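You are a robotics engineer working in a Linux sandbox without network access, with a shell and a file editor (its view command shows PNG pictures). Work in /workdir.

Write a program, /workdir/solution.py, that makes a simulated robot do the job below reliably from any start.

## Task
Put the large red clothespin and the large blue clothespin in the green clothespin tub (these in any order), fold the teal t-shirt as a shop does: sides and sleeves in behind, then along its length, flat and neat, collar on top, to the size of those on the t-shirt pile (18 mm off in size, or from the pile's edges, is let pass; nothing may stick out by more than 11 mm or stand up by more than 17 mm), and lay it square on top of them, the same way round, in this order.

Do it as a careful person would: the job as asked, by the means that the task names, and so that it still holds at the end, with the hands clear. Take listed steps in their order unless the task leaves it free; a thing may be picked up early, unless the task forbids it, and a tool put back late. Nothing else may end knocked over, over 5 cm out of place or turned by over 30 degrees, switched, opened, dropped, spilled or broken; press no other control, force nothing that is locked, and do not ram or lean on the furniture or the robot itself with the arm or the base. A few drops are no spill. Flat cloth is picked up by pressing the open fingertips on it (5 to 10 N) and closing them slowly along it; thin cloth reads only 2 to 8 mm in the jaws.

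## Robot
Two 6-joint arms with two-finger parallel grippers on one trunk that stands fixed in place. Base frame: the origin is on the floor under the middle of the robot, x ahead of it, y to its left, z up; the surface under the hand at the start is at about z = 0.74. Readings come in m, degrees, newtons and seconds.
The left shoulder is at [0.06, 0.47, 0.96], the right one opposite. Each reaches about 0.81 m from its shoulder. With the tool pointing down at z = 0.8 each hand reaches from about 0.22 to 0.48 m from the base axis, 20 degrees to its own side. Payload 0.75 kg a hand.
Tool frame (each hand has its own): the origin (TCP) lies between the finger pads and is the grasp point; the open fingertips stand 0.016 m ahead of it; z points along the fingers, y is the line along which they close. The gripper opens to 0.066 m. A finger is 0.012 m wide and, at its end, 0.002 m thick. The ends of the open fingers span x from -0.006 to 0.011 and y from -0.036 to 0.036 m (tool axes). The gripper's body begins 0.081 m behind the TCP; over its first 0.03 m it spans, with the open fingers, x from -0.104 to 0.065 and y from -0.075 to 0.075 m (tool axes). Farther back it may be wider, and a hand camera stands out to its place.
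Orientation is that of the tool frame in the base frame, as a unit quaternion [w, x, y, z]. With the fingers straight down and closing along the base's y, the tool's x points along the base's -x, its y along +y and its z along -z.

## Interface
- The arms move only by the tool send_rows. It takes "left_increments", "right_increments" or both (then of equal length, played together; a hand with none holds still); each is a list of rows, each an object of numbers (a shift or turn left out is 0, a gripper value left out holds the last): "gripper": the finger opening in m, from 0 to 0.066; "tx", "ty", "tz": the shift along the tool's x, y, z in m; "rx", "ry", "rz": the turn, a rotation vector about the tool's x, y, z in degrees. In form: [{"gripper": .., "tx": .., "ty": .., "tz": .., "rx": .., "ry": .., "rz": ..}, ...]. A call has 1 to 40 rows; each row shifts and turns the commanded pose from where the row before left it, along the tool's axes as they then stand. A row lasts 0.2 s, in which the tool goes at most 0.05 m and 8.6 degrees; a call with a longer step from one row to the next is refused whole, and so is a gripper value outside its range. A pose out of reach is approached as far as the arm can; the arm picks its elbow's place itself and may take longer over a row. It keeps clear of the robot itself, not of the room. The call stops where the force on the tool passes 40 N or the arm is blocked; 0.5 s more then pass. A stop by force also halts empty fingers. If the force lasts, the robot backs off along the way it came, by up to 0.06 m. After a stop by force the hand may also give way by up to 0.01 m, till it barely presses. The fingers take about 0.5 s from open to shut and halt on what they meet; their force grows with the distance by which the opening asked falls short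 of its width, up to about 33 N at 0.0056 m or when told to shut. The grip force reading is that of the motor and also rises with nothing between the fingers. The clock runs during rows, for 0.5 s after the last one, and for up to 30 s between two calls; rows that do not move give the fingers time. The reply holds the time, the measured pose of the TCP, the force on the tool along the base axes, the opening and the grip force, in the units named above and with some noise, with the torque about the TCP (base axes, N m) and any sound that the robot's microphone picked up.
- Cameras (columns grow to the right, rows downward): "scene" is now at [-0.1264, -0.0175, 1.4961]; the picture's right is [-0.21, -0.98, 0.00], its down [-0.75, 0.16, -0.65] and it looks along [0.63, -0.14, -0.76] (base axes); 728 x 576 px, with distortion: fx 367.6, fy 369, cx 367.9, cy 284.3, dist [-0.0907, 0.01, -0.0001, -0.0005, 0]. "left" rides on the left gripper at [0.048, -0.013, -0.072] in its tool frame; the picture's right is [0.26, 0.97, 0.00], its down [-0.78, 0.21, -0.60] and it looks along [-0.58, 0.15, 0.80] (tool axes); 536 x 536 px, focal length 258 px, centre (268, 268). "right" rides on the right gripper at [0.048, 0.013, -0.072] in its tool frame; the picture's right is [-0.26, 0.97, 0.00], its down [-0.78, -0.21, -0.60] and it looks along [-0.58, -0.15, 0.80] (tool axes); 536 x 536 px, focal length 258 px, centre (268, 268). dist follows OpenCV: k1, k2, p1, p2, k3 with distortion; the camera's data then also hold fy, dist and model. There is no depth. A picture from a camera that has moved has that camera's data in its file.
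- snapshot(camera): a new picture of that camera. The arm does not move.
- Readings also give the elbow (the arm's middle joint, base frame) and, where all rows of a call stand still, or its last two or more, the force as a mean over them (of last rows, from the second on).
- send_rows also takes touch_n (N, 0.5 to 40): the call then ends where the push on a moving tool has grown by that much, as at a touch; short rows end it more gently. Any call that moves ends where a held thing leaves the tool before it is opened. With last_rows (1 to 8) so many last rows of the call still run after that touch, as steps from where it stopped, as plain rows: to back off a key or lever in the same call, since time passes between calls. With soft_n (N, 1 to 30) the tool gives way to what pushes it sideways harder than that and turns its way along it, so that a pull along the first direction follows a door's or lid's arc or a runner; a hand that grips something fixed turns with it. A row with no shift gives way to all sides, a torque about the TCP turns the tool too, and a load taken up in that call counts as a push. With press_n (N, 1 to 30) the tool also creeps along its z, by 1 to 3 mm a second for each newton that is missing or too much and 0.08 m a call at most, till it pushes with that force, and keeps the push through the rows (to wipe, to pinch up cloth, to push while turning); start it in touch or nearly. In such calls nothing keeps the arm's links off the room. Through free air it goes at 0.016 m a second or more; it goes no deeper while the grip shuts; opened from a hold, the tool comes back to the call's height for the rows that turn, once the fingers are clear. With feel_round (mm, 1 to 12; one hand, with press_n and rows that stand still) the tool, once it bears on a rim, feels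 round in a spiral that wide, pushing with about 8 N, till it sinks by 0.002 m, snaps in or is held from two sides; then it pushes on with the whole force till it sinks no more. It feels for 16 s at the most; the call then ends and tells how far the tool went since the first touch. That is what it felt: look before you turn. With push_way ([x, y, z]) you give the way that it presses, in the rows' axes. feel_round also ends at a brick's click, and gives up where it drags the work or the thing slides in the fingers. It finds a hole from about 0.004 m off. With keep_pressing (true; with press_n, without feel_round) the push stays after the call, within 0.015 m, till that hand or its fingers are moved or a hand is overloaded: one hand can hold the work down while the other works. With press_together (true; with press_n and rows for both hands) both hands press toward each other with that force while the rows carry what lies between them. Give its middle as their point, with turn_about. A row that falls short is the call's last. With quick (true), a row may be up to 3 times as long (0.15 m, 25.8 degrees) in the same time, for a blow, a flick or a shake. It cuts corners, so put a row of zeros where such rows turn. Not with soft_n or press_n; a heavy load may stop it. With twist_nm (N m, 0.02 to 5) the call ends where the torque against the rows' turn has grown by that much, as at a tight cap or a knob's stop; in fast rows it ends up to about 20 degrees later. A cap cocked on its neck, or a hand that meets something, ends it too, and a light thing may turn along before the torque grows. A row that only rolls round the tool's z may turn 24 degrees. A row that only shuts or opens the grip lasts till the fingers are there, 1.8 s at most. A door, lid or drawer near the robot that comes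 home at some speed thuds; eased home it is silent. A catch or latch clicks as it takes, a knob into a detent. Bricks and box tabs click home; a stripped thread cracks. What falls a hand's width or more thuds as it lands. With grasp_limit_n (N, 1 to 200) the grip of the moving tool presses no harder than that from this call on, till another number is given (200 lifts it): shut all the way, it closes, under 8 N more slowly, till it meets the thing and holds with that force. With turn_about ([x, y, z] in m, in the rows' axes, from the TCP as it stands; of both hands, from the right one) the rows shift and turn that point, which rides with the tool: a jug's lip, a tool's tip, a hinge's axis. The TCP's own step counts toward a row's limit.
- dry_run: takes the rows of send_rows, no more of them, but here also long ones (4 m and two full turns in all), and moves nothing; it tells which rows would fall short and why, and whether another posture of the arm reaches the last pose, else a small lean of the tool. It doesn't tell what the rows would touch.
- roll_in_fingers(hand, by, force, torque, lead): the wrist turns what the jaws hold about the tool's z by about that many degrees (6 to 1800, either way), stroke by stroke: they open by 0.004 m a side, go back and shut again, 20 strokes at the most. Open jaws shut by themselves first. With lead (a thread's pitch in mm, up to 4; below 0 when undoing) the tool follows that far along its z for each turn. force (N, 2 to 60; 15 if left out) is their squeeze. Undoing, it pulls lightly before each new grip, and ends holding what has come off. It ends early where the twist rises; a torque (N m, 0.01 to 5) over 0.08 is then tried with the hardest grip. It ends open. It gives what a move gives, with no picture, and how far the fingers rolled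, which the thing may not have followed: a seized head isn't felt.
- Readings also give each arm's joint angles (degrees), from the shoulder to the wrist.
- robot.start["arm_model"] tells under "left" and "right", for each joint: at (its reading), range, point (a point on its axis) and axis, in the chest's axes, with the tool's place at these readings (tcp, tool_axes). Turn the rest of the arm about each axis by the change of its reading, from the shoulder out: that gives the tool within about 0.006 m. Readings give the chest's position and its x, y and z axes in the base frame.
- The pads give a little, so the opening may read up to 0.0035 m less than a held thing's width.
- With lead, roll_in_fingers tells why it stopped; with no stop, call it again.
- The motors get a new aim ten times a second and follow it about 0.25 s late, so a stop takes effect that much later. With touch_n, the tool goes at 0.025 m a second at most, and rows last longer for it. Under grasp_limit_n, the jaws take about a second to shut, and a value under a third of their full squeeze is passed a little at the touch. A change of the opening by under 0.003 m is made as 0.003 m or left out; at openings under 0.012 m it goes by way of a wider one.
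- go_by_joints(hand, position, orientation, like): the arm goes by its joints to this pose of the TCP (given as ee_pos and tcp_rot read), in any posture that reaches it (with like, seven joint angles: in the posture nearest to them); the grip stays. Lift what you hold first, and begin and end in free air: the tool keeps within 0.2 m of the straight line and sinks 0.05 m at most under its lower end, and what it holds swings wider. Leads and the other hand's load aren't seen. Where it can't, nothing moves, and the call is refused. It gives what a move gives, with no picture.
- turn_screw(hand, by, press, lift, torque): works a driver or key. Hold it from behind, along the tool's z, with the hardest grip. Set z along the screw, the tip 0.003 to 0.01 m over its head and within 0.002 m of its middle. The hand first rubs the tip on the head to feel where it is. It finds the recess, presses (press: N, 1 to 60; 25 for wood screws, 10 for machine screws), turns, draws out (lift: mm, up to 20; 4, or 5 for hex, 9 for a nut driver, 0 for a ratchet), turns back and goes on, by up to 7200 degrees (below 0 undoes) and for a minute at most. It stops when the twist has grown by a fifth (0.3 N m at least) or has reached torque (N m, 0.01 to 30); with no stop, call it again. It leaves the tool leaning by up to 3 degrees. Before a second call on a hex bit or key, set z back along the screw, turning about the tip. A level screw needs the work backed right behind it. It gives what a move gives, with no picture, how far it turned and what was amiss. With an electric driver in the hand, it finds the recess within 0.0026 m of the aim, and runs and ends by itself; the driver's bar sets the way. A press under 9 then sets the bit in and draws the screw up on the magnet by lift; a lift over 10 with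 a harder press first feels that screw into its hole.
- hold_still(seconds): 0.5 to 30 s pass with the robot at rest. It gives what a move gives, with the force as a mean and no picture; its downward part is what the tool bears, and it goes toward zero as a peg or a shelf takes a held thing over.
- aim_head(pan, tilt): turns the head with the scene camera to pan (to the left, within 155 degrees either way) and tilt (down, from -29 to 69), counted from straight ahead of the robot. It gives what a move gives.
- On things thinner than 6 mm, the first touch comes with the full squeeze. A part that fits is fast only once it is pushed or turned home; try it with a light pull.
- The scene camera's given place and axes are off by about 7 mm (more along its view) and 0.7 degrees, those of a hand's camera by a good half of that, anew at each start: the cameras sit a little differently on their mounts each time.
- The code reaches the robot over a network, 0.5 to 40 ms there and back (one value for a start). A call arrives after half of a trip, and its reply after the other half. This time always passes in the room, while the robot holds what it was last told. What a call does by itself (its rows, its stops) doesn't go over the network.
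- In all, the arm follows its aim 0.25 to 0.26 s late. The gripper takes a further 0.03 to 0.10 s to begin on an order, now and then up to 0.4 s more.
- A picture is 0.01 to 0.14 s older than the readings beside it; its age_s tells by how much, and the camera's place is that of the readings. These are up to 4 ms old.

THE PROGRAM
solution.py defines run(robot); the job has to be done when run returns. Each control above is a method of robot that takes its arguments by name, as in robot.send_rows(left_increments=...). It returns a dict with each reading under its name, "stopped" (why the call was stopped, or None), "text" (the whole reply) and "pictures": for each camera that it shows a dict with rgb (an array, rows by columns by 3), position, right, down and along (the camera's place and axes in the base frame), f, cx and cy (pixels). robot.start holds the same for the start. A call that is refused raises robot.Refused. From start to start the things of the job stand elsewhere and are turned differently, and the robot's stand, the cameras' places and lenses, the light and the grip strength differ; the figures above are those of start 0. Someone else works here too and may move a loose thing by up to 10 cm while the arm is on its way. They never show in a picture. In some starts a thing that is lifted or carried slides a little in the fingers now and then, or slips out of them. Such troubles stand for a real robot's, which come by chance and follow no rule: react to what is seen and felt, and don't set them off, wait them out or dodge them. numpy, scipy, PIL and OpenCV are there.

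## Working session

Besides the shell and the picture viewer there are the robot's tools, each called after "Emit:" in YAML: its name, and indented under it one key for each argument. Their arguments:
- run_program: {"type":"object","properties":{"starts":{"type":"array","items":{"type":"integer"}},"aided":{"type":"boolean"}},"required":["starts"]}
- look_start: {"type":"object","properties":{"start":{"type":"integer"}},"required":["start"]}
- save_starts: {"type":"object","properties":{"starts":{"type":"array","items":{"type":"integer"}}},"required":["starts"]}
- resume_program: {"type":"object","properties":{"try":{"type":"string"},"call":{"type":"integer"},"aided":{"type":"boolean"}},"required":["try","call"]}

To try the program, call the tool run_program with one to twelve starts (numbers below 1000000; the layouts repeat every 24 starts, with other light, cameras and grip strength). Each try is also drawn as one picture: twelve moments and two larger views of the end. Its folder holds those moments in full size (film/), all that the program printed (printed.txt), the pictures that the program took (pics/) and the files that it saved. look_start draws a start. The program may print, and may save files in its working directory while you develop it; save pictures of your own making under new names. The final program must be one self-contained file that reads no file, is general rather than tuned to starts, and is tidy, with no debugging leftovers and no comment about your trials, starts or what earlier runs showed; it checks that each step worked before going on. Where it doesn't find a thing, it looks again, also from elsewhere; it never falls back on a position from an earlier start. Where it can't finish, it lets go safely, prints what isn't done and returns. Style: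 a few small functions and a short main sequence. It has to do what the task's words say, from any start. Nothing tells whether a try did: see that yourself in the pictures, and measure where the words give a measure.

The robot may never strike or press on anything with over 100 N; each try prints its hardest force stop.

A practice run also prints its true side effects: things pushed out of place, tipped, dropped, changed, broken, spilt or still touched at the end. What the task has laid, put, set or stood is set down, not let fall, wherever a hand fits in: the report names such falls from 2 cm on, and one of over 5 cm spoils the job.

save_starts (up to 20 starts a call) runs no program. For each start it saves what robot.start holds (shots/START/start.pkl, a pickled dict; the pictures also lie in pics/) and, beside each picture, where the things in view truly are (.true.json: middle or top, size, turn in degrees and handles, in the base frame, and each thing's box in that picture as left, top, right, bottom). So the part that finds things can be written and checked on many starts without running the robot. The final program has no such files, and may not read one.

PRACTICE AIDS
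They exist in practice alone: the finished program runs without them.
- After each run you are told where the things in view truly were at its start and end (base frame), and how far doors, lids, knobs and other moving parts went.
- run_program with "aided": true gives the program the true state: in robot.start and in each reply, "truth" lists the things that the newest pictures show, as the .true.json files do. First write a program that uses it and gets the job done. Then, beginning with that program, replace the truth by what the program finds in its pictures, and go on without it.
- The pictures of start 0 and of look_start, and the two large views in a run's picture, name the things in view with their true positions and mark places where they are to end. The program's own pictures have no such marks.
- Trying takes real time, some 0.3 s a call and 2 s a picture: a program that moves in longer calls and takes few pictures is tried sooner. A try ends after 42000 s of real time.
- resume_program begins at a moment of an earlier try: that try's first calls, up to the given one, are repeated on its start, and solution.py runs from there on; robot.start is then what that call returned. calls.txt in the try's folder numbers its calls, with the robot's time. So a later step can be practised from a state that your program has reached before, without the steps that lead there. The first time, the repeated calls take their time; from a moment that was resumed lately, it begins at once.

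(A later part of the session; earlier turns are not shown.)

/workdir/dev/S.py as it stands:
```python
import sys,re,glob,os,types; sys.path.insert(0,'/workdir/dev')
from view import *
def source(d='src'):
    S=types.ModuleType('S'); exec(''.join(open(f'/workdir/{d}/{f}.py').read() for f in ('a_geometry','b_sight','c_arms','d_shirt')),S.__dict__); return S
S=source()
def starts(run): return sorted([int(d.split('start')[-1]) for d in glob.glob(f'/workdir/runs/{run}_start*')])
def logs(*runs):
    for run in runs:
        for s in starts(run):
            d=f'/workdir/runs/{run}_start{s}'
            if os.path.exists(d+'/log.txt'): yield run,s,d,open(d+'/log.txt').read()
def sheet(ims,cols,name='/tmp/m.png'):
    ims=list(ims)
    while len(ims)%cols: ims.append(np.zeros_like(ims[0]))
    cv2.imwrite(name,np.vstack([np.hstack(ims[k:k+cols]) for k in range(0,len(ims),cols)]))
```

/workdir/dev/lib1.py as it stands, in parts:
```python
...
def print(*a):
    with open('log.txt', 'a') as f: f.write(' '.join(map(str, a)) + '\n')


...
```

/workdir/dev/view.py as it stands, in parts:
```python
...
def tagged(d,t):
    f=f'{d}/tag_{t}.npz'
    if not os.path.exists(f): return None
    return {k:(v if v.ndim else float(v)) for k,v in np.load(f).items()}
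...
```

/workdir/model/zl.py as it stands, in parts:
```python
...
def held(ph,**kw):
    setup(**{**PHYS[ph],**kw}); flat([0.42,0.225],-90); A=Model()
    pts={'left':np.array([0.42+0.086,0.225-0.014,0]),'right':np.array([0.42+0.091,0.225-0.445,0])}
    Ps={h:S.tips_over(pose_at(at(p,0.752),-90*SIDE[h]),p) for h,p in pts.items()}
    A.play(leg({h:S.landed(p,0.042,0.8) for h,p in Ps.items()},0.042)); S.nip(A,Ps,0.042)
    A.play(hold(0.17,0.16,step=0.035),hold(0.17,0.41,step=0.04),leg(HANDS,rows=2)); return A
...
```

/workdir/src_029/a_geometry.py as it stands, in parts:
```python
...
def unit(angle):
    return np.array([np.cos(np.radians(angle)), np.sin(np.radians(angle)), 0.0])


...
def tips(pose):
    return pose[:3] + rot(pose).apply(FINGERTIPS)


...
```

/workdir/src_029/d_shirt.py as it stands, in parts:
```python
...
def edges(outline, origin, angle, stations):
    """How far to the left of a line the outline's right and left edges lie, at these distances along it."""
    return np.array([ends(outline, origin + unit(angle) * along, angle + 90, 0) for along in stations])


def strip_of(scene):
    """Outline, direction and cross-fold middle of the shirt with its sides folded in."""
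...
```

View /tmp/m.png

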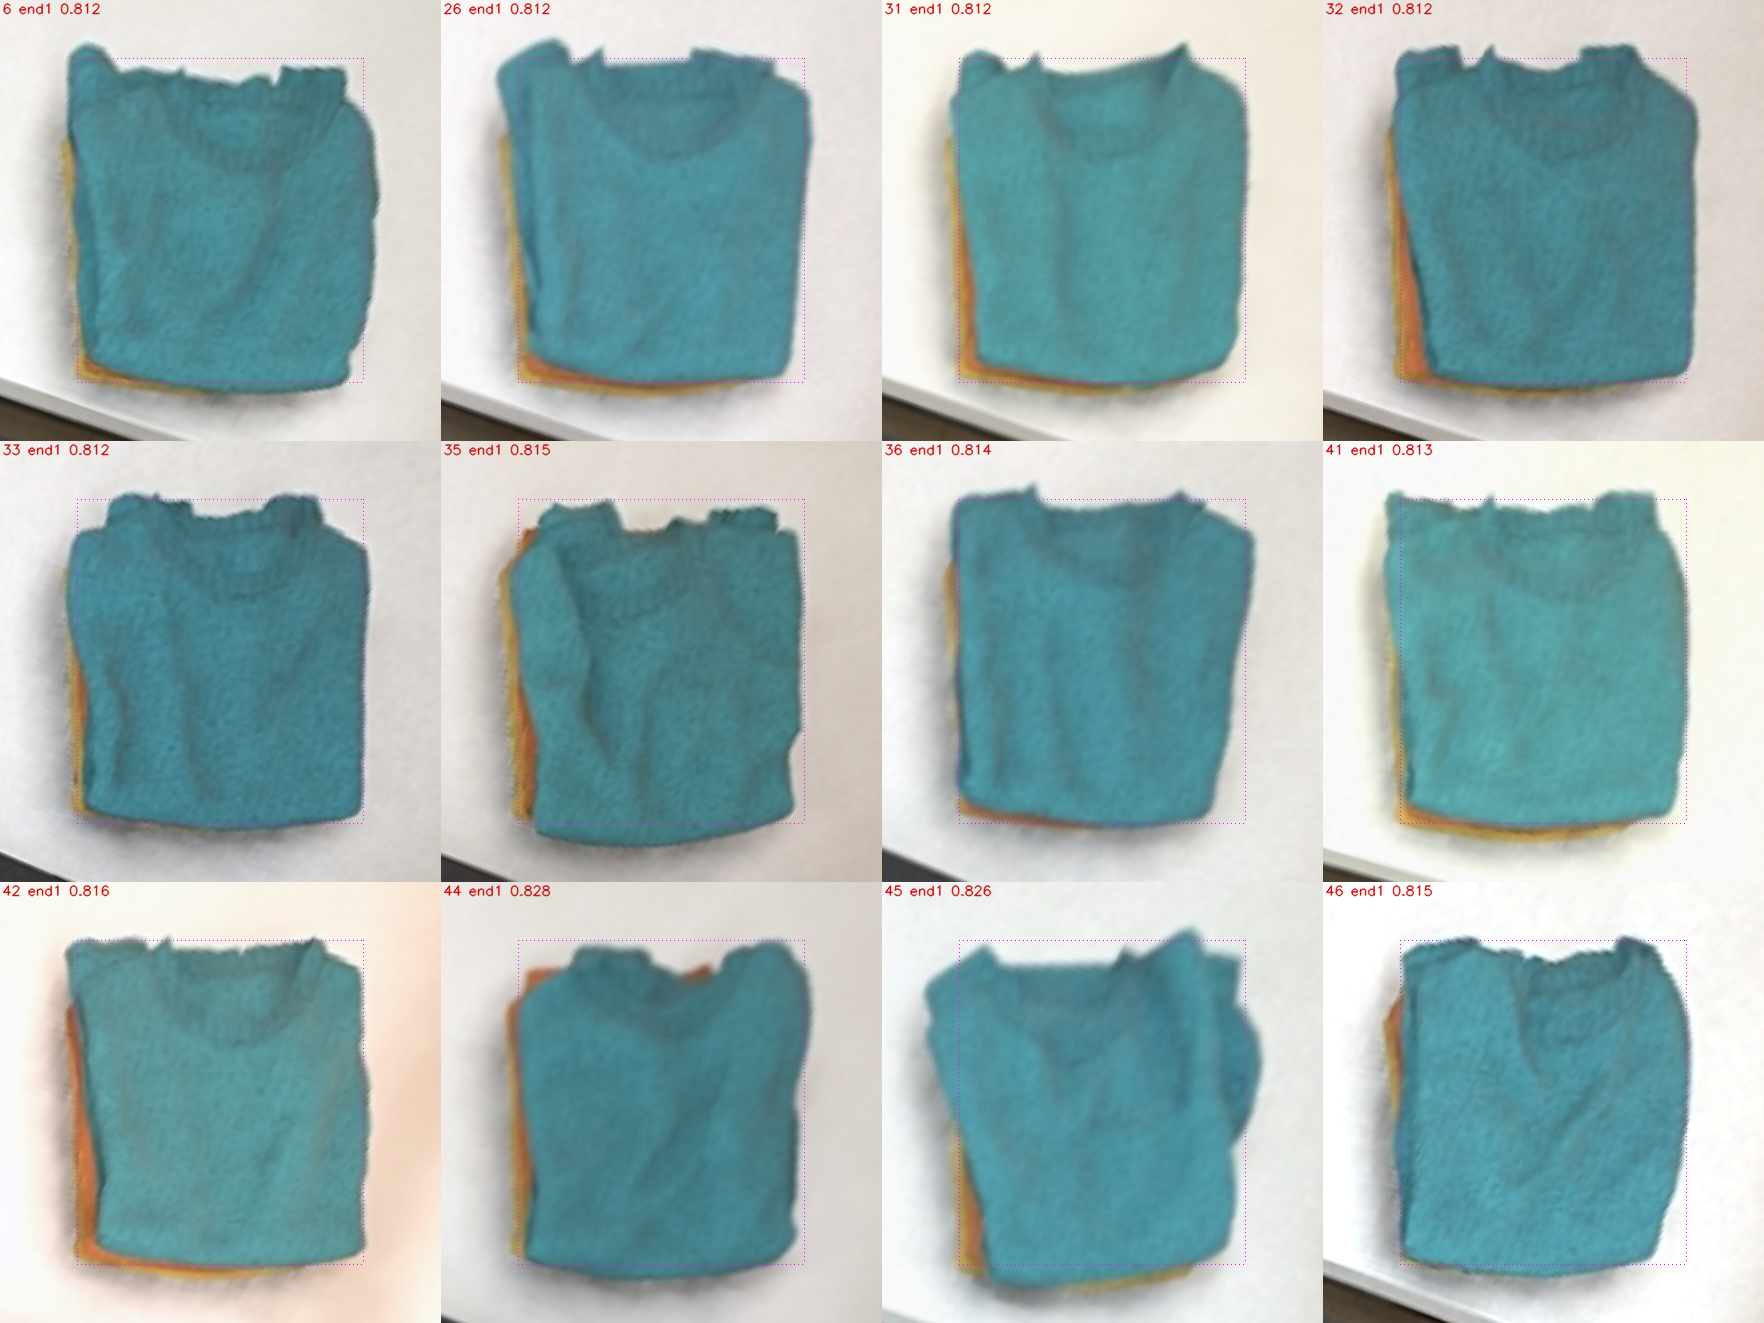

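```bash
cd /workdir && COLS=6 RES=0.0011 python3 dev/pk.py 029 35,46,44,26,6 drapeevenly0,drapeevenly1,drapeevenly2,drapeevenly3,pulled,end0; for s in 35 46 44 26 36 32; do echo == $s; grep -v '!!\|PILE' runs/029_start$s/log.txt | awk '/>> take_middle/,/snap scene end0/' | grep 'tips_aside\|edges\|TOGO\|DRAPE\|w=' | cut -c1-170 | grep -v '^#.* r \[XX' | awk 'NR<=9 || !/^#/'; done
```

```text
== 35
#97 t=209.0 r=1890 l [0.465 0.136 0.79 ] [-169  -26   -5] err=[2 0 4] F=[-8.0, 5.7, 2.4] w=0.0611
#97 t=209.0 r=1890 r [0.349 0.113 0.787] [ 9 40  9] err=[-1 -2 -1] F=[-3.7, -13.8, 2.9] w=0.0599
<< tips_aside 0.012
<< tips_aside -0.008
#100 t=211.6 r=1957 l [0.466 0.133 0.771] [-170  -23   -7] err=[ 11 -12  27] F=[7.0, -4.2, 19.2] w=0.0059
#100 t=211.6 r=1957 r [0.352 0.109 0.758] [ 9 41 11] err=[ 4  4 10] F=[-1.9, -7.9, 7.9] w=0.0041
#101 t=212.7 r=1996 r [0.35  0.108 0.771] [10 40  9] err=[ -1  -5 -21] F=[0.3, 0.8, -3.4] w=0.0659
#102 t=215.2 r=2074 r [0.354 0.107 0.758] [ 9 42 12] err=[ 8  5 16] F=[-0.6, -2.1, 8.0] w=0.0048
#103 t=216.3 r=2110 r [0.351 0.109 0.774] [10 40  9] err=[ -1  -4 -18] F=[2.5, 7.8, -5.5] w=0.0659
DRAPE 0 {'asides': {'left': 0.053, 'right': -0.047}, 'outs': {'left': 26.0, 'right': 41.586}, 'roll': 22, 'wider': 0.018, 'skew': -0.006} [[0.384, -0.23, 0.0], 20.556]
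   edges drape_evenly [[-89, 93], [-87, 92], [-83, 87]]
DRAPE 1 {'asides': {'left': 0.053, 'right': -0.047}, 'outs': {'left': 26.0, 'right': 41.586}, 'roll': 22, 'wider': 0.018, 'skew': -0.004} [[0.385, -0.231, 0.0], 20.556]
   edges drape_evenly [[-95, 93], [-93, 95], [-92, 95]]
DRAPE 2 {'asides': {'left': 0.053, 'right': -0.047}, 'outs': {'left': 26.0, 'right': 41.586}, 'roll': 22, 'wider': 0.018, 'skew': -0.003} [[0.385, -0.231, 0.0], 20.556]
   edges drape_evenly [[-94, 97], [-92, 99], [-92, 101]]
DRAPE 3 {'asides': {'left': 0.053, 'right': -0.047}, 'outs': {'left': 26.0, 'right': 41.586}, 'roll': 22, 'wider': 0.018, 'skew': 0.001} [[0.385, -0.232, 0.0], 20.556]
   edges drape_evenly [[-101, 94], [-100, 97], [-98, 98]]
TOGO left -1
TOGO right 14
TOGO left -1
TOGO right 3
TOGO left -3
TOGO right 0
== 46
#95 t=205.0 r=1621 l [0.482 0.157 0.79 ] [-168  -23   -5] err=[2 1 4] F=[-7.1, 4.0, 3.6] w=0.0612
#95 t=205.0 r=1621 r [0.374 0.131 0.79 ] [13 34 18] err=[ 4  1 -1] F=[-3.7, -11.3, 3.4] w=0.0601
<< tips_aside 0.009
<< tips_aside -0.01
#98 t=207.6 r=1679 l [0.48  0.159 0.763] [-168  -21   -7] err=[ 9 -6 19] F=[-7.2, 4.9, 14.7] w=0.0066
#98 t=207.6 r=1679 r [0.374 0.125 0.761] [13 35 19] err=[ 9  6 14] F=[-2.9, -8.8, 8.4] w=0.0022
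#99 t=208.9 r=1717 r [0.372 0.125 0.777] [13 34 17] err=[  3  -1 -17] F=[5.6, 15.0, -6.6] w=0.066
#100 t=211.5 r=1794 r [0.374 0.125 0.762] [13 36 20] err=[11  9 20] F=[-1.0, -7.1, 9.6] w=0.0066
#101 t=216.7 r=1947 l [0.445 0.006 1.073] [-90  29 -33] err=[-3  1  1] F=[-3.5, 4.1, -0.4] w=0.0055
DRAPE 0 {'asides': {'left': 0.051, 'right': -0.047}, 'outs': {'left': 23.0, 'right': 37.055}, 'roll': 22, 'wider': 0.018, 'skew': -0.006} [[0.398, -0.204, 0.0], 19.747]
   edges drape_evenly [[-97, 106], [-101, 108], [-101, 108]]
DRAPE 1 {'asides': {'left': 0.051, 'right': -0.047}, 'outs': {'left': 23.0, 'right': 37.055}, 'roll': 22, 'wider': 0.018, 'skew': -0.003} [[0.399, -0.205, 0.0], 19.747]
   edges drape_evenly [[-103, 121], [-106, 124], [-105, 124]]
DRAPE 2 {'asides': {'left': 0.051, 'right': -0.047}, 'outs': {'left': 23.0, 'right': 37.055}, 'roll': 22, 'wider': 0.018, 'skew': 0.007} [[0.4, -0.208, 0.0], 19.747]
   edges drape_evenly [[-110, 100], [-110, 99], [-104, 99]]
TOGO left 4
TOGO right -5
TOGO left 2
TOGO right -5
TOGO left 2
TOGO right -3
== 44
#100 t=205.0 r=1665 l [0.475 0.128 0.787] [-168  -23   -5] err=[ 4 -2  1] F=[-9.4, 6.0, 1.5] w=0.061
#100 t=205.0 r=1665 r [0.358 0.107 0.786] [12 40  8] err=[-1  0 -1] F=[-4.9, -13.4, 2.9] w=0.0599
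<< tips_aside 0.006
<< tips_aside -0.007
#103 t=207.1 r=1716 l [0.47  0.131 0.763] [-169  -22   -6] err=[ 8 -7 17] F=[-6.1, 4.5, 13.5] w=0.0067
#103 t=207.1 r=1716 r [0.361 0.104 0.76 ] [12 41  9] err=[ 4  6 12] F=[-0.8, -4.0, 8.0] w=0.0036
#104 t=208.2 r=1755 r [0.358 0.104 0.773] [12 40  7] err=[ -3  -1 -17] F=[3.6, 10.7, -5.8] w=0.0659
#105 t=210.4 r=1824 r [0.363 0.102 0.76 ] [12 42  9] err=[ 8  8 18] F=[-0.4, -2.4, 10.7] w=0.0099
#106 t=216.0 r=2025 l [0.445 0.002 1.072] [-89  30 -32] err=[-3 -1 -1] F=[-6.2, 5.8, -2.5] w=0.0055
DRAPE 0 {'asides': {'left': 0.05, 'right': -0.047}, 'outs': {'left': 23.0, 'right': 41.0}, 'roll': 22, 'wider': 0.018, 'skew': -0.006} [[0.4, -0.217, 0.0], 21.194]
   edges drape_evenly [[-101, 99], [-102, 100], [-104, 96]]
DRAPE 1 {'asides': {'left': 0.05, 'right': -0.047}, 'outs': {'left': 23.0, 'right': 41.0}, 'roll': 22, 'wider': 0.018, 'skew': -0.008} [[0.4, -0.217, 0.0], 21.194]
   edges drape_evenly [[-100, 107], [-101, 108], [-103, 103]]
TOGO left 6
TOGO right 20
TOGO left 2
TOGO right 2
TOGO left 0
TOGO right 1
== 26
#103 t=216.6 r=1700 l [0.483 0.136 0.788] [-168  -19   -4] err=[ 4 -2  2] F=[1.2, -0.5, 2.8] w=0.06
#103 t=216.6 r=1700 r [0.37  0.114 0.786] [17 39 11] err=[ 1  0 -1] F=[-4.8, -14.5, 4.0] w=0.0597
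<< tips_aside -0.004
<< tips_aside 0.0
#106 t=219.1 r=1766 l [0.48  0.137 0.758] [-168  -19   -6] err=[ 9 -5 13] F=[5.3, -3.3, 13.1] w=0.0068
#106 t=219.1 r=1766 r [0.372 0.117 0.767] [16 41 13] err=[ 8  7 19] F=[1.8, 2.7, 7.8] w=0.0072
#107 t=224.4 r=1939 l [0.446 0.002 1.072] [-90  29 -30] err=[-3 -2 -1] F=[-2.8, 2.3, -0.2] w=0.0065
#107 t=224.4 r=1939 r [ 0.468 -0.119  1.068] [114   9  58] err=[-10   7  -2] F=[-8.4, -0.9, -2.0] w=0.0068
#108 t=230.4 r=2145 l [ 0.301 -0.194  0.833] [-77  24 -31] err=[ 4 -2  0] F=[2.0, -4.0, 2.0] w=0.0053
DRAPE 0 {'asides': {'left': 0.051, 'right': -0.046}, 'outs': {'left': 20.0, 'right': 40.811}, 'roll': 22, 'wider': 0.018, 'skew': -0.006} [[0.404, -0.228, 0.0], 18.778]
   edges drape_evenly [[-102, 107], [-103, 107], [-104, 111]]
DRAPE 1 {'asides': {'left': 0.051, 'right': -0.046}, 'outs': {'left': 20.0, 'right': 40.811}, 'roll': 22, 'wider': 0.018, 'skew': -0.003} [[0.405, -0.229, 0.0], 18.778]
   edges drape_evenly [[-105, 110], [-108, 111], [-110, 117]]
TOGO left 11
TOGO right 11
TOGO left 5
TOGO right 2
TOGO left 4
TOGO right 2
== 36
#92 t=188.9 r=1537 l [0.477 0.145 0.787] [-169  -22   -4] err=[ 2 -1  1] F=[-4.3, 3.5, 2.9] w=0.0583
#92 t=188.9 r=1537 r [0.366 0.123 0.792] [13 35 14] err=[ 1 -1  3] F=[-4.6, -14.4, 3.4] w=0.06
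<< tips_aside 0.006
<< tips_aside -0.003
#95 t=191.1 r=1583 l [0.473 0.147 0.758] [-170  -22   -5] err=[ 6 -5 11] F=[-8.4, 5.9, 11.5] w=0.0072
#95 t=191.1 r=1583 r [0.368 0.12  0.758] [13 37 16] err=[ 7  4 14] F=[-1.4, -8.4, 7.1] w=0.0101
#96 t=196.5 r=1750 l [ 0.444 -0.     1.07 ] [-88  31 -31] err=[-3 -2 -3] F=[-4.4, 5.4, -2.2] w=0.0064
#96 t=196.5 r=1750 r [ 0.477 -0.123  1.07 ] [116   8  56] err=[-5  3 -1] F=[-8.5, -1.9, -2.2] w=0.0055
#97 t=202.3 r=1954 l [ 0.278 -0.189  0.827] [-73  26 -29] err=[ 3  2 -6] F=[-1.4, 12.8, 2.6] w=0.0061
DRAPE 0 {'asides': {'left': 0.048, 'right': -0.047}, 'outs': {'left': 23.0, 'right': 37.311}, 'roll': 22, 'wider': 0.018, 'skew': -0.006} [[0.384, -0.216, 0.0], 22.62]
   edges drape_evenly [[-110, 92], [-114, 91], [-113, 88]]
DRAPE 1 {'asides': {'left': 0.048, 'right': -0.047}, 'outs': {'left': 23.0, 'right': 37.311}, 'roll': 22, 'wider': 0.018, 'skew': -0.017} [[0.382, -0.213, 0.0], 22.62]
   edges drape_evenly [[-106, 104], [-112, 105], [-113, 109]]
TOGO left 8
TOGO right 7
TOGO left 3
TOGO right 4
TOGO left 3
TOGO right 2
== 32
#102 t=208.9 r=1611 l [0.484 0.14  0.792] [-166  -22   -6] err=[ 4 -2  6] F=[3.6, -0.2, 3.2] w=0.0598
#102 t=208.9 r=1611 r [0.371 0.114 0.786] [12 39 11] err=[ 2  0 -2] F=[-4.3, -14.4, 3.2] w=0.0598
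<< tips_aside -0.008
<< tips_aside 0.005
#105 t=211.5 r=1681 l [0.482 0.135 0.765] [-167  -21   -7] err=[10 -8 23] F=[6.6, -4.6, 15.7] w=0.0078
#105 t=211.5 r=1681 r [0.373 0.118 0.765] [12 41 13] err=[ 9  6 17] F=[0.4, -3.1, 9.8] w=0.0061
#106 t=216.4 r=1846 l [0.446 0.004 1.075] [-91  29 -34] err=[-4 -1  3] F=[-1.3, 1.2, 0.7] w=0.0065
#106 t=216.4 r=1846 r [ 0.469 -0.12   1.068] [113  10  58] err=[-9  6 -2] F=[-8.5, -2.3, -1.2] w=0.0054
#107 t=222.3 r=2052 l [ 0.308 -0.188  0.836] [-77  24 -32] err=[6 0 4] F=[1.2, 0.1, 2.4] w=0.0061
DRAPE 0 {'asides': {'left': 0.051, 'right': -0.045}, 'outs': {'left': 23.0, 'right': 41.0}, 'roll': 22, 'wider': 0.018, 'skew': -0.006} [[0.409, -0.224, 0.0], 18.083]
   edges drape_evenly [[-94, 111], [-94, 112], [-93, 116]]
DRAPE 1 {'asides': {'left': 0.051, 'right': -0.045}, 'outs': {'left': 23.0, 'right': 41.0}, 'roll': 22, 'wider': 0.018, 'skew': 0.005} [[0.41, -0.227, 0.0], 18.083]
   edges drape_evenly [[-106, 112], [-106, 120], [-105, 127]]
DRAPE 2 {'asides': {'left': 0.051, 'right': -0.045}, 'outs': {'left': 23.0, 'right': 41.0}, 'roll': 22, 'wider': 0.018, 'skew': 0.012} [[0.411, -0.231, 0.0], 18.083]
   edges drape_evenly [[-110, 105], [-112, 108], [-110, 110]]
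TOGO left 16
TOGO right 9
TOGO left 7
TOGO right 3
TOGO left 2
TOGO right 0
```

View /tmp/m.png

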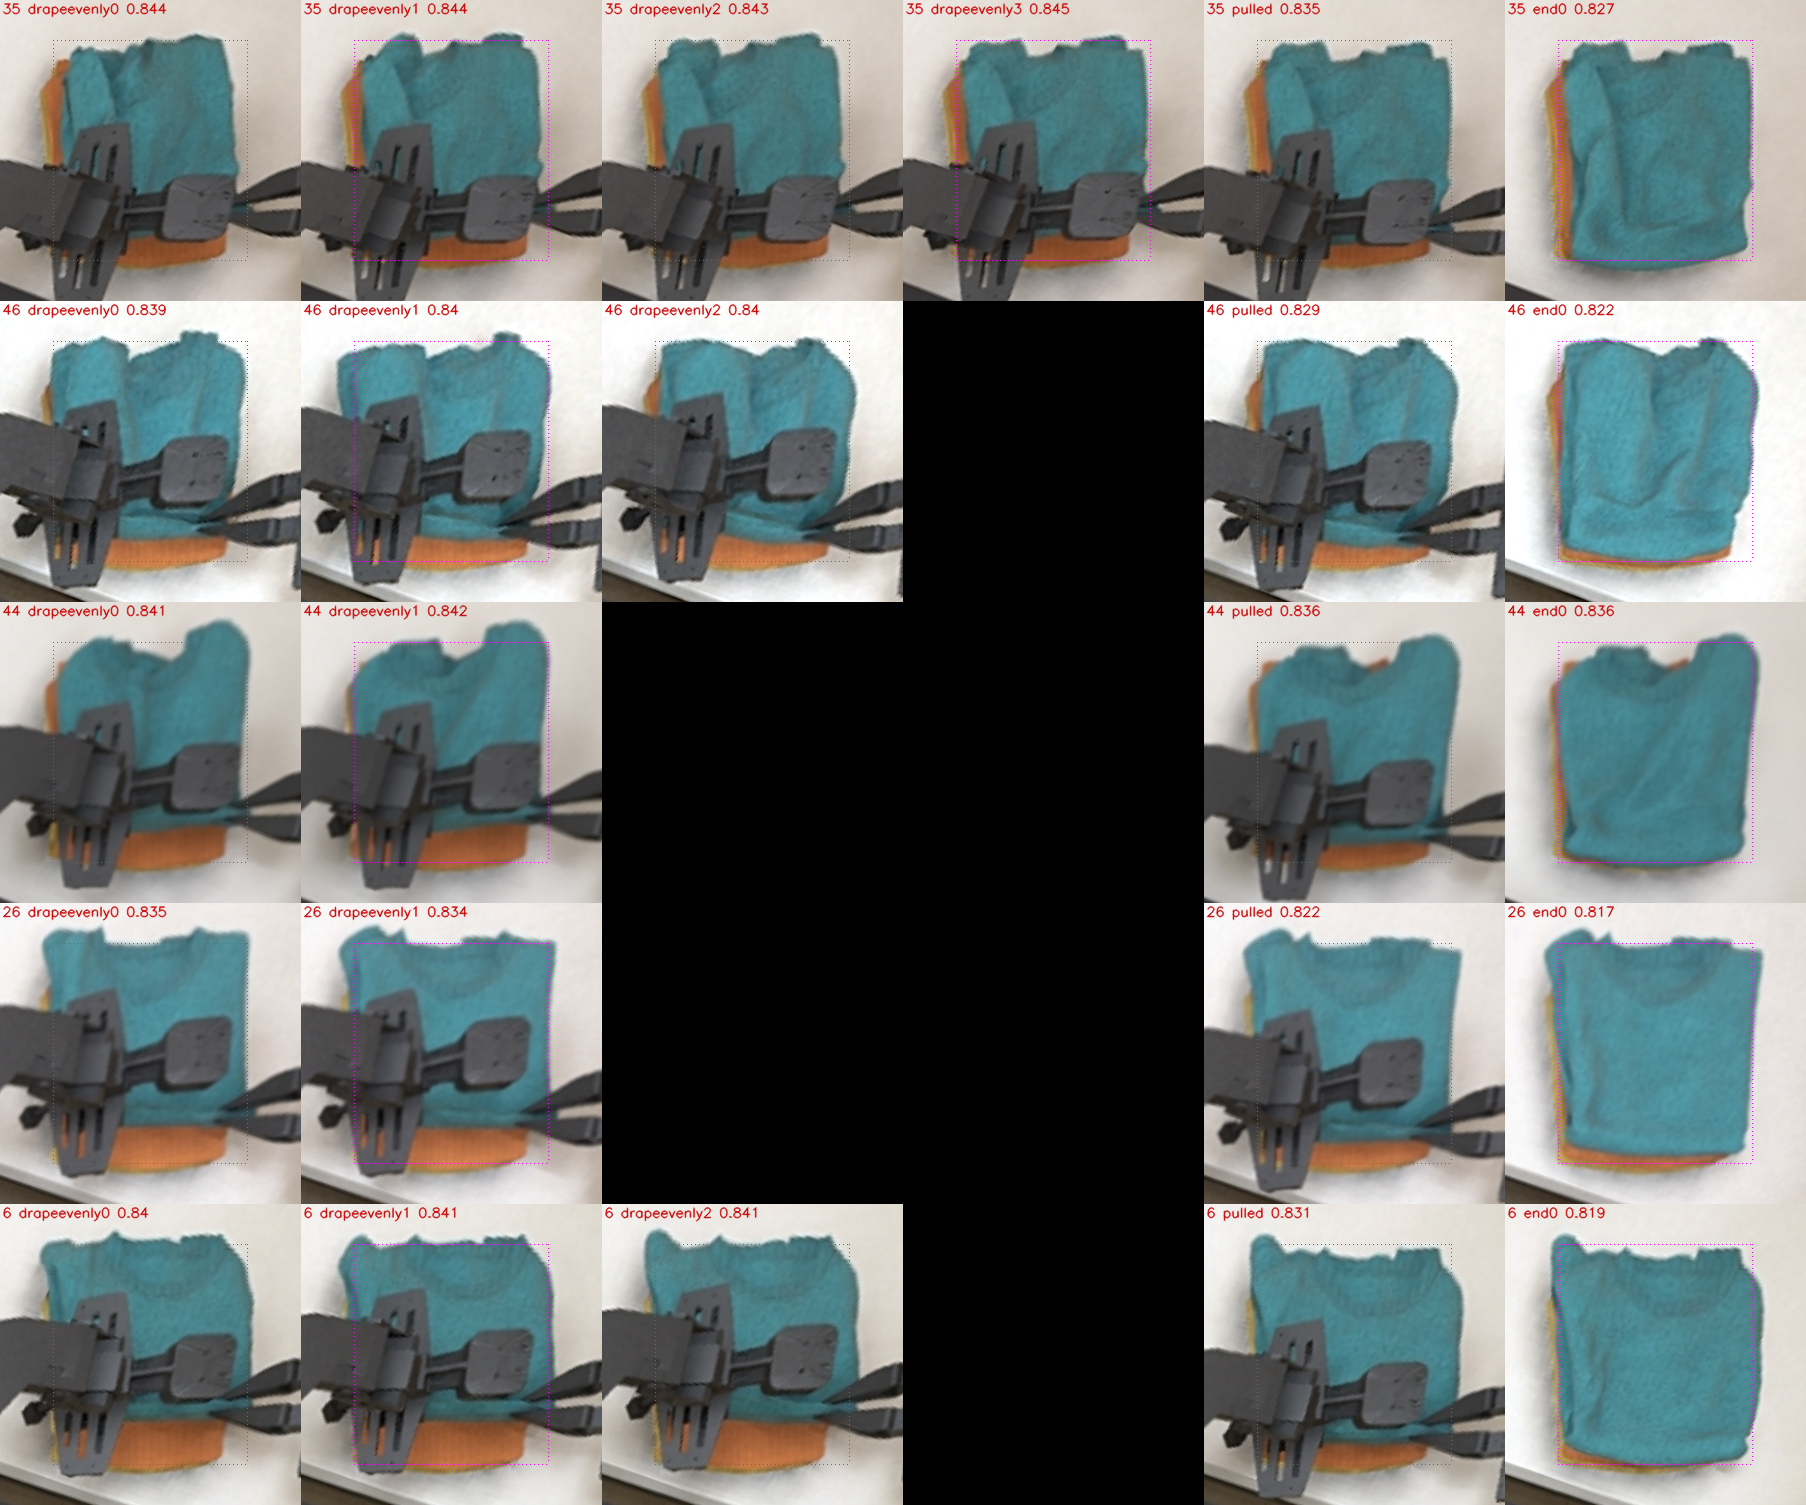

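```bash
cd /workdir && cat > /tmp/s4.py <<'E'
import sys; sys.path.insert(0,'/workdir/dev')
from S import *
for run,s,d,L in logs(*sys.argv[1:]):
    for part in L.split('>> take_middle')[1:]:
        ls=[l for l in part.split('\n') if re.match(r'#\d+ t=',l)]
        ta=re.findall(r'<< tips_aside (\S+)',part)[:2]
        out={'l':[],'r':[]}; held={}
        for l in ls[2:]:
            m=re.match(r'#\d+ t=\S+ r=\S+ (\w) \[(.*?)\] \[(.*?)\] err=\[(.*?)\] F=\[(.*?)\] w=(\S+)',l); p=list(map(float,m[2].split())); w=float(m[6]); F=eval(m[5])
            if p[2]>0.85:
                held[m[1]]=w
                if len(held)==2: break
                continue
            if w<0.03: out[m[1]].append(f'{w*1000:.1f}(z{(p[2]-0.74)*1000:.0f},e{m[4].split()[2]},F{F[2]:.0f})')
        e=re.search(r'snap scene \w*end1 .*?neck=(\[.*?\]).*?top=(\S+)',part)
        print(run,s,ta,'L',*out['l'],'R',*out['r'],'held',held,'top',e and e[2])
E
python3 /tmp/s4.py 025 026 027 028 029
```

```text
025 0 [] L 6.5(z26,e19,F17) R 8.2(z20,e12,F6) held {'l': 0.005, 'r': 0.0046} top 0.821
025 1 [] L 6.2(z25,e17,F15) R 5.8(z22,e14,F8) held {'l': 0.005, 'r': 0.0055} top 0.822
025 3 [] L 4.8(z18,e7,F12) 6.2(z18,e12,F15) R 6.0(z24,e18,F9) held {'l': 0.0059, 'r': 0.0056} top 0.818
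025 4 [] L 6.2(z27,e22,F18) R 6.7(z16,e10,F5) held {'l': 0.005, 'r': 0.0062} top 0.812
025 5 [] L 9.0(z15,e9,F10) R 5.5(z23,e16,F10) 9.0(z22,e22,F11) held {'l': 0.0044, 'r': 0.0062} top 0.817
025 6 [] L 4.9(z23,e16,F13) 5.3(z23,e21,F17) 10.3(z23,e28,F22) R 8.4(z25,e18,F9) held {'l': 0.0065, 'r': 0.0053} top 0.811
025 7 [] L 5.9(z20,e14,F12) R 7.3(z22,e17,F11) held {'l': 0.0057, 'r': 0.0067} top 0.819
025 10 [] L 5.8(z27,e19,F18) R 7.5(z21,e15,F7) held {'l': 0.0041, 'r': 0.0068} top 0.818
025 15 [] L 7.2(z30,e23,F21) R 6.1(z20,e13,F6) held {'l': 0.0061, 'r': 0.0061} top 0.814
025 16 [] L 7.2(z14,e9,F8) R 7.8(z26,e18,F8) held {'l': 0.0064, 'r': 0.0064} top 0.812
025 17 [] L 6.2(z20,e16,F15) R 5.9(z21,e16,F8) held {'l': 0.0059, 'r': 0.0059} top 0.817
025 23 [] L 6.1(z23,e17,F15) R 6.4(z20,e15,F10) held {'l': 0.0058, 'r': 0.0061} top 0.812
026 1 [] L 6.5(z25,e21,F13) R 5.5(z22,e9,F9) 5.5(z98,e-26,F-5) held {'l': 0.006, 'r': 0.0053} top 0.826
026 3 [] L 6.4(z18,e9,F14) 6.0(z107,e-19,F-3) R 8.3(z24,e20,F8) 7.7(z105,e-17,F-5) held {'l': 0.0055, 'r': 0.0077} top 0.82
026 5 [] L 6.2(z16,e14,F10) R 6.4(z23,e12,F9) 6.2(z100,e-23,F-5) held {'l': 0.0053, 'r': 0.0059} top 0.827
026 6 [] L 4.6(z22,e17,F16) 4.6(z110,e-16,F-2) R 5.7(z25,e11,F10) 5.7(z95,e-27,F-4) held {'l': 0.0042, 'r': 0.0053} top 0.833
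026 10 [] L 6.8(z26,e18,F15) R 6.5(z21,e19,F9) 6.5(z109,e-13,F-5) held {'l': 0.0061, 'r': 0.0061} top 0.817
026 15 [] L 7.6(z27,e25,F18) R 6.8(z20,e8,F7) 6.8(z97,e-25,F-5) held {'l': 0.0065, 'r': 0.0065} top 0.825
026 16 [] L 7.2(z15,e9,F11) 7.0(z109,e-17,F-2) R 6.7(z26,e20,F10) 6.1(z105,e-19,F-5) held {'l': 0.0067, 'r': 0.0061} top 0.815
026 23 [] L 6.7(z22,e11,F18) 6.4(z102,e-24,F-3) R 7.5(z19,e7,F7) 7.2(z97,e-25,F-5) held {'l': 0.0061, 'r': 0.007} top 0.832
027 2 ['-0.002', '-0.002'] L 6.5(z19,e12,F10) R 6.3(z26,e19,F9) held {'l': 0.0061, 'r': 0.0053} top 0.817
027 8 ['-0.007', '0.006'] L 7.6(z25,e19,F16) R 5.9(z26,e17,F10) held {'l': 0.007, 'r': 0.0046} top 0.814
027 9 ['0.001', '0.003'] L 6.0(z23,e18,F15) R 8.0(z18,e9,F4) held {'l': 0.0052, 'r': 0.0076} top 0.811
027 11 ['0.012', '-0.005'] L 7.7(z30,e30,F22) R 7.7(z18,e13,F7) held {'l': 0.0065, 'r': 0.0067} top 0.815
027 12 ['0.006', '-0.003'] L 6.4(z18,e11,F10) R 5.8(z18,e12,F6) held {'l': 0.0049, 'r': 0.0046} top 0.813
027 13 ['0.005', '-0.014'] L 6.5(z24,e19,F18) R 8.2(z23,e17,F8) held {'l': 0.0055, 'r': 0.0071} top 0.81
027 14 ['-0.011', '-0.002'] L 5.7(z18,e14,F12) R 6.6(z27,e25,F11) held {'l': 0.0054, 'r': 0.0042} top 0.811
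027 18 ['-0.002', '0.0'] L 7.0(z22,e22,F15) R 6.1(z23,e13,F8) held {'l': 0.0065, 'r': 0.0049} top 0.816
027 19 ['0.001', '-0.004'] L 6.8(z20,e13,F12) R 4.2(z20,e13,F6) 7.0(z19,e19,F9) held {'l': 0.0065, 'r': 0.0067} top 0.811
027 20 ['0.006', '-0.006'] L 6.2(z22,e17,F14) R 6.2(z21,e13,F10) held {'l': 0.0054, 'r': 0.0049} top 0.824
027 21 ['0.008', '-0.003'] L 5.7(z23,e20,F14) R 4.3(z21,e15,F9) 8.6(z20,e21,F10) held {'l': 0.0046, 'r': 0.0049} top 0.813
027 22 ['0.012', '-0.015'] L 6.2(z22,e20,F16) R 6.7(z19,e11,F6) held {'l': 0.0059, 'r': 0.0064} top 0.823
028 0 ['0.01', '-0.005'] L 4.7(z25,e18,F15) 6.6(z24,e23,F20) R 3.8(z19,e12,F7) 6.1(z19,e18,F9) held {'l': 0.006, 'r': 0.0047} top 0.811
028 0 ['0.011', '-0.005'] L 5.9(z24,e17,F15) R 7.8(z19,e16,F8) held {'l': 0.0047, 'r': 0.0072} top None
028 1 ['-0.003', '0.007'] L 7.4(z24,e17,F15) R 7.4(z23,e14,F9) held {'l': 0.007, 'r': 0.007} top 0.814
028 1 ['-0.004', '0.006'] L 6.7(z24,e18,F16) R 5.8(z22,e19,F7) held {'l': 0.0065, 'r': 0.005} top None
028 3 ['0.002', '0.004'] L 7.6(z18,e6,F13) R 6.9(z24,e18,F10) held {'l': 0.0069, 'r': 0.0064} top 0.811
028 4 ['0.013', '-0.015'] L 5.9(z26,e21,F16) R 3.7(z16,e9,F5) 5.6(z16,e15,F8) held {'l': 0.0046, 'r': 0.0042} top 0.81
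028 4 ['0.012', '-0.011'] L 7.0(z26,e21,F17) R 3.4(z17,e14,F4) 13.1(z17,e21,F7) held {'l': 0.0062, 'r': 0.005} top None
028 5 ['-0.003', '-0.007'] L 4.8(z16,e13,F12) 19.4(z16,e19,F18) R 5.9(z22,e16,F7) held {'l': 0.0064, 'r': 0.0055} top 0.812
028 5 ['-0.002', '-0.008'] L 5.3(z16,e10,F12) 7.0(z16,e16,F16) R 6.4(z23,e19,F8) held {'l': 0.0062, 'r': 0.0062} top None
028 6 ['-0.005', '0.003'] L 7.2(z22,e-4,F18) R 6.1(z24,e-1,F14) held {'l': 0.0068, 'r': 0.0057} top 0.811
028 10 ['0.0', '0.003'] L 6.1(z26,e18,F16) R 6.8(z21,e22,F9) held {'l': 0.0044, 'r': 0.0051} top 0.815
028 10 ['0.0', '0.002'] L 6.1(z25,e18,F15) R 3.7(z21,e21,F7) 7.8(z21,e27,F9) held {'l': 0.0051, 'r': 0.0068} top None
028 16 ['-0.014', '0.005'] L 6.7(z16,e8,F9) R 8.1(z26,e19,F10) held {'l': 0.0064, 'r': 0.0072} top None
028 17 ['-0.009', '0.011'] L 6.5(z20,e14,F13) R 4.7(z21,e18,F8) 6.2(z21,e23,F12) held {'l': 0.0062, 'r': 0.0053} top 0.812
028 17 ['-0.009', '0.012'] L 6.5(z20,e17,F13) R 4.0(z21,e18,F8) 5.6(z21,e24,F10) held {'l': 0.0059, 'r': 0.0053} top None
028 23 ['0.006', '-0.005'] L 7.0(z23,e17,F14) R 5.8(z21,e17,F6) held {'l': 0.0064, 'r': 0.0041} top 0.812
028 23 ['0.007', '-0.005'] L 6.7(z23,e18,F17) R 3.8(z19,e21,F7) 12.2(z19,e26,F9) held {'l': 0.0052, 'r': 0.0061} top None
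029 6 ['-0.008', '0.006'] L 7.6(z22,e19,F14) R 5.3(z25,e16,F10) 6.8(z25,e21,F10) held {'l': 0.0068, 'r': 0.0065} top 0.812
029 26 ['-0.004', '0.0'] L 6.8(z18,e13,F13) R 7.2(z27,e19,F8) held {'l': 0.0065, 'r': 0.0068} top 0.812
029 31 ['-0.007', '0.003'] L 6.2(z20,e16,F14) R 3.9(z21,e15,F7) 4.1(z21,e21,F10) 4.1(z21,e28,F13) held {'l': 0.0048, 'r': 0.0039} top 0.812
029 32 ['-0.008', '0.005'] L 7.8(z25,e23,F16) R 6.1(z25,e17,F10) held {'l': 0.0065, 'r': 0.0054} top 0.812
029 33 ['0.001', '0.001'] L 7.3(z23,e18,F14) R 4.0(z18,e9,F8) 8.8(z18,e15,F9) held {'l': 0.0066, 'r': 0.0068} top 0.812
029 35 ['0.012', '-0.008'] L 5.9(z31,e27,F19) R 4.1(z18,e10,F8) 4.8(z18,e16,F8) 10.0(z18,e23,F13) held {'l': 0.0056, 'r': 0.0048} top 0.815
029 36 ['0.006', '-0.003'] L 7.2(z18,e11,F12) R 10.1(z18,e14,F7) held {'l': 0.0064, 'r': 0.0055} top 0.814
029 41 ['-0.008', '0.011'] L 8.4(z20,e11,F11) R 5.9(z20,e14,F8) held {'l': 0.0067, 'r': 0.0051} top 0.813
029 42 ['-0.003', '0.001'] L 6.8(z24,e18,F14) R 5.7(z23,e16,F9) held {'l': 0.0061, 'r': 0.0053} top 0.816
029 44 ['0.006', '-0.007'] L 6.7(z23,e17,F14) R 3.6(z20,e12,F8) 9.9(z20,e18,F11) held {'l': 0.0055, 'r': 0.0061} top 0.828
029 45 ['0.009', '-0.003'] L 6.6(z23,e20,F15) R 6.5(z21,e13,F8) held {'l': 0.006, 'r': 0.006} top 0.826
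029 46 ['0.009', '-0.01'] L 6.6(z23,e19,F15) R 2.2(z21,e14,F8) 6.6(z22,e20,F10) held {'l': 0.0055, 'r': 0.0062} top 0.815
```

```bash
cd /workdir && cat > /tmp/s5.py <<'E'
import sys; sys.path.insert(0,'/workdir/dev')
from S import *
A=[]
for run,s,d,L in logs(*sys.argv[1:]):
    for m in re.finditer(r'snap scene (foldontopile\d) own=(\[\[.*?\]\]) neck=(\[.*?\]) open=(\S+) top=(\S+)',L):
        own=np.array(eval(m[2])); neck=np.array(eval(m[3])); p=tagged(d,m[1])
        try: o,a,mid=S.strip_of(p)
        except S.Miss: continue
        v=S.unit(a+90); e=S.edges(o,mid,a,(-0.225,0,0.17)); q=(own-mid)@v
        rest=L[m.end():]; part=rest.split('>> take_middle')[1] if '>> take_middle' in rest else ''
        ws=re.findall(r'w=(\S+)',part)[2:4]
        r=[e[0,1]-q[0],q[1]-e[0,0],*np.diff(e)[:,0],(neck-mid)@v-e[2].mean(),q[2]-e[2,0],e[2,1]-q[3]]; A.append(r)
        print(run,s,'far flap %.0f near flap %.0f | w %.0f %.0f %.0f | neck off %.0f | near sleeve %.0f far sleeve %.0f'%tuple(np.array(r)*1000),'sum %.0f'%(sum(r[:3])*1000),ws)
print(np.median(A,0).round(3))
E
python3 /tmp/s5.py 027 028 029
```

```text
027 2 far flap 74 near flap 51 | w 197 197 187 | neck off -14 | near sleeve 136 far sleeve 162 sum 323 ['0.0065', '0.0063']
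027 8 far flap 47 near flap 69 | w 200 196 188 | neck off -12 | near sleeve 154 far sleeve 136 sum 317 ['0.0076', '0.0059']
027 9 far flap 56 near flap 58 | w 208 192 183 | neck off -13 | near sleeve 159 far sleeve 157 sum 322 ['0.006', '0.008']
027 11 far flap 71 near flap 60 | w 197 203 192 | neck off -16 | near sleeve 148 far sleeve 160 sum 327 ['0.0077', '0.0077']
027 12 far flap 54 near flap 74 | w 204 196 194 | neck off -17 | near sleeve 153 far sleeve 156 sum 332 ['0.0064', '0.0058']
027 13 far flap 67 near flap 45 | w 212 188 184 | neck off 3 | near sleeve 109 far sleeve 156 sum 324 ['0.0065', '0.0082']
027 14 far flap 76 near flap 53 | w 197 196 188 | neck off -4 | near sleeve 145 far sleeve 165 sum 327 ['0.0057', '0.0066']
027 18 far flap 66 near flap 50 | w 198 194 185 | neck off -16 | near sleeve 99 far sleeve 153 sum 314 ['0.007', '0.0061']
027 19 far flap 65 near flap 70 | w 201 200 196 | neck off -6 | near sleeve 153 far sleeve 159 sum 336 ['0.0068', '0.0042']
027 20 far flap 69 near flap 53 | w 216 204 193 | neck off -24 | near sleeve 119 far sleeve 151 sum 339 ['0.0062', '0.0062']
027 21 far flap 72 near flap 58 | w 200 194 181 | neck off -11 | near sleeve 88 far sleeve 161 sum 330 ['0.0057', '0.0043']
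027 22 far flap 55 near flap 75 | w 195 192 190 | neck off -8 | near sleeve 173 far sleeve 157 sum 326 ['0.0062', '0.0067']
028 0 far flap 53 near flap 67 | w 208 197 194 | neck off -3 | near sleeve 149 far sleeve 155 sum 328 ['0.0047', '0.0038']
028 0 far flap 51 near flap 47 | w 226 192 171 | neck off -5 | near sleeve 92 far sleeve 160 sum 325 ['0.0059', '0.0078']
028 1 far flap 54 near flap 90 | w 202 200 195 | neck off -1 | near sleeve 169 far sleeve 160 sum 346 ['0.0074', '0.0074']
028 1 far flap 47 near flap 84 | w 191 193 170 | neck off -10 | near sleeve 153 far sleeve 147 sum 321 ['0.0067', '0.0058']
028 3 far flap 76 near flap 57 | w 193 194 194 | neck off -5 | near sleeve 146 far sleeve 163 sum 327 ['0.0076', '0.0069']
028 4 far flap 56 near flap 74 | w 203 193 192 | neck off 5 | near sleeve 166 far sleeve 169 sum 333 ['0.0059', '0.0037']
028 4 far flap 68 near flap 55 | w 203 197 193 | neck off -3 | near sleeve 55 far sleeve 155 sum 325 ['0.007', '0.0034']
028 5 far flap 56 near flap 65 | w 222 189 197 | neck off -3 | near sleeve 170 far sleeve 165 sum 343 ['0.0048', '0.0059']
028 5 far flap 64 near flap 51 | w 200 204 185 | neck off -3 | near sleeve 136 far sleeve 162 sum 315 ['0.0053', '0.0064']
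028 6 far flap 69 near flap 44 | w 212 195 190 | neck off 13 | near sleeve 147 far sleeve 171 sum 324 ['0.0072', '0.0061']
028 7 far flap 64 near flap 71 | w 204 197 193 | neck off 4 | near sleeve 146 far sleeve 168 sum 339 []
028 10 far flap 51 near flap 74 | w 201 197 194 | neck off 9 | near sleeve 146 far sleeve 159 sum 326 ['0.0061', '0.0068']
028 10 far flap 62 near flap 68 | w 196 198 192 | neck off 4 | near sleeve 99 far sleeve 165 sum 326 ['0.0061', '0.0037']
028 16 far flap 61 near flap 49 | w 184 197 191 | neck off -0 | near sleeve 148 far sleeve 151 sum 294 ['0.0067', '0.0081']
028 17 far flap 61 near flap 79 | w 194 195 188 | neck off -5 | near sleeve 157 far sleeve 165 sum 334 ['0.0065', '0.0047']
028 17 far flap 65 near flap 73 | w 200 191 189 | neck off -8 | near sleeve 159 far sleeve 166 sum 337 ['0.0065', '0.004']
028 23 far flap 69 near flap 62 | w 197 199 195 | neck off 1 | near sleeve 122 far sleeve 155 sum 328 ['0.007', '0.0058']
028 23 far flap 57 near flap 91 | w 174 192 196 | neck off 2 | near sleeve 136 far sleeve 166 sum 323 ['0.0067', '0.0038']
029 6 far flap 66 near flap 53 | w 204 195 178 | neck off -11 | near sleeve 61 far sleeve 160 sum 323 ['0.0076', '0.0053']
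029 26 far flap 68 near flap 71 | w 202 198 187 | neck off 7 | near sleeve 143 far sleeve 162 sum 340 ['0.0068', '0.0072']
029 31 far flap 58 near flap 52 | w 199 193 190 | neck off -8 | near sleeve 144 far sleeve 169 sum 309 ['0.0062', '0.0039']
029 32 far flap 58 near flap 70 | w 205 195 188 | neck off -0 | near sleeve 158 far sleeve 166 sum 333 ['0.0078', '0.0061']
029 33 far flap 67 near flap 62 | w 199 200 204 | neck off 1 | near sleeve 150 far sleeve 141 sum 328 ['0.0073', '0.004']
029 35 far flap 63 near flap 64 | w 206 196 191 | neck off 8 | near sleeve 128 far sleeve 171 sum 333 ['0.0059', '0.0041']
029 36 far flap 59 near flap 40 | w 189 191 192 | neck off 6 | near sleeve 151 far sleeve 165 sum 288 ['0.0072', '0.0101']
029 41 far flap 63 near flap 70 | w 208 198 196 | neck off 5 | near sleeve 138 far sleeve 164 sum 341 ['0.0084', '0.0059']
029 42 far flap 59 near flap 63 | w 198 202 187 | neck off 2 | near sleeve 134 far sleeve 166 sum 320 ['0.0068', '0.0057']
029 44 far flap 51 near flap 15 | w 208 201 192 | neck off -3 | near sleeve 88 far sleeve 158 sum 275 ['0.0067', '0.0036']
029 45 far flap 62 near flap 69 | w 195 172 166 | neck off -8 | near sleeve 75 far sleeve 162 sum 326 ['0.0066', '0.0065']
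029 46 far flap 64 near flap 40 | w 208 191 193 | neck off -7 | near sleeve 166 far sleeve 164 sum 313 ['0.0066', '0.0022']
[ 0.062  0.063  0.201  0.196  0.191 -0.003  0.146  0.161]
```

```bash
cd /workdir && cat > /tmp/s6.py <<'E'
import sys; sys.path.insert(0,'/workdir/dev')
from S import *
for run,s,d,L in logs(*sys.argv[1:]):
    ta=re.findall(r'<< tips_aside (\S+)',L)[:2]
    for m in re.finditer(r'DRAPE (\d+) (\{.*\}) (\[\[.*\])\nHANDS \w+ (.*)',L):
        hang=eval(m[2]); c,yaw=eval(m[3]); H=eval(m[4]); u,v=S.unit(yaw),S.unit(yaw+90); B=np.array([u,v,S.UP])
        aim=B@(S.tips(np.array(H['left'][0]))-S.tips(np.array(H['right'][0]))); po=B@(S.tips(np.array(H['left'][1]))-S.tips(np.array(H['right'][1])))
        F=re.findall(r'F=(\[.*?\])',L[:m.start()])[-2:]; F=[B@eval(f) for f in F]
        n=re.search(r'neck=(\[.*?\]) open=\S+ top=(\S+)',L[m.end():]); neck=B@(np.array(eval(n[1]))-c)
        if m[1]=='0': print(run,s,ta,'take',round((hang['asides']['left']-hang['asides']['right'])*1000),'aim',(aim*1000).round(),'read',(po*1000).round(),'Fv',round(F[0][1]),round(F[1][1]),'neck',(neck[:2]*1000).round(),n[2],'togo',re.findall(r'TOGO \w+ (\S+)',L)[:2])
E
python3 /tmp/s6.py 029; ls runs/029_start46 | grep tag_to; COLS=4 python3 dev/view.py 029 35,46,26,32,44,33 @togoL0,@togoR0 0 1 0 1 0.0022
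```

```text
029 6 ['-0.008', '0.006'] take 95 aim [ -6. 113.   0.] read [ -5. 108.   3.] Fv 18 0 neck [117. -21.] 0.84 togo ['24', '20']
029 26 ['-0.004', '0.0'] take 97 aim [ -6. 114.   0.] read [ -1. 106.   1.] Fv -4 -1 neck [125.   4.] 0.835 togo ['11', '11']
029 31 ['-0.007', '0.003'] take 98 aim [ -6. 116.   0.] read [  0. 108.  -1.] Fv -1 -1 neck [120.  -3.] 0.84 togo ['26', '16']
029 32 ['-0.008', '0.005'] take 96 aim [ -6. 114.   0.] read [  0. 103.   2.] Fv 0 0 neck [122.  11.] 0.84 togo ['16', '9']
029 33 ['0.001', '0.001'] take 97 aim [ -6. 115.   0.] read [ -4. 111.  -3.] Fv 17 -1 neck [115.   4.] 0.839 togo ['11', '19']
029 35 ['0.012', '-0.008'] take 100 aim [ -6. 118.   0.] read [  6. 110.  -4.] Fv 17 -1 neck [88. 30.] 0.844 togo ['-1', '14']
029 36 ['0.006', '-0.003'] take 95 aim [ -6. 113.   0.] read [ -6. 108.  -7.] Fv 12 0 neck [123. -12.] 0.833 togo ['8', '7']
029 41 ['-0.008', '0.011'] take 97 aim [ -6. 114.   0.] read [ -0. 104.   3.] Fv -5 -1 neck [127.  -0.] 0.835 togo ['23', '9']
029 42 ['-0.003', '0.001'] take 105 aim [ -6. 123.   0.] read [  2. 114.   5.] Fv -4 -2 neck [120.  19.] 0.842 togo ['16', '17']
029 44 ['0.006', '-0.007'] take 97 aim [ -6. 115.   0.] read [  2. 104.  -1.] Fv 15 0 neck [91.  7.] 0.841 togo ['6', '20']
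029 45 ['0.009', '-0.003'] take 125 aim [ -6. 143.   0.] read [ -2. 137.   3.] Fv 17 -2 neck [101.  14.] 0.838 togo ['16', '-2']
029 46 ['0.009', '-0.01'] take 98 aim [ -6. 116.   0.] read [ -4. 112.   2.] Fv 17 -1 neck [102.   4.] 0.839 togo ['4', '-5']
tag_togoL0.npz
tag_togoL1.npz
tag_togoL2.npz
tag_togoR0.npz
tag_togoR1.npz
tag_togoR2.npz
tag_topR.npz
```

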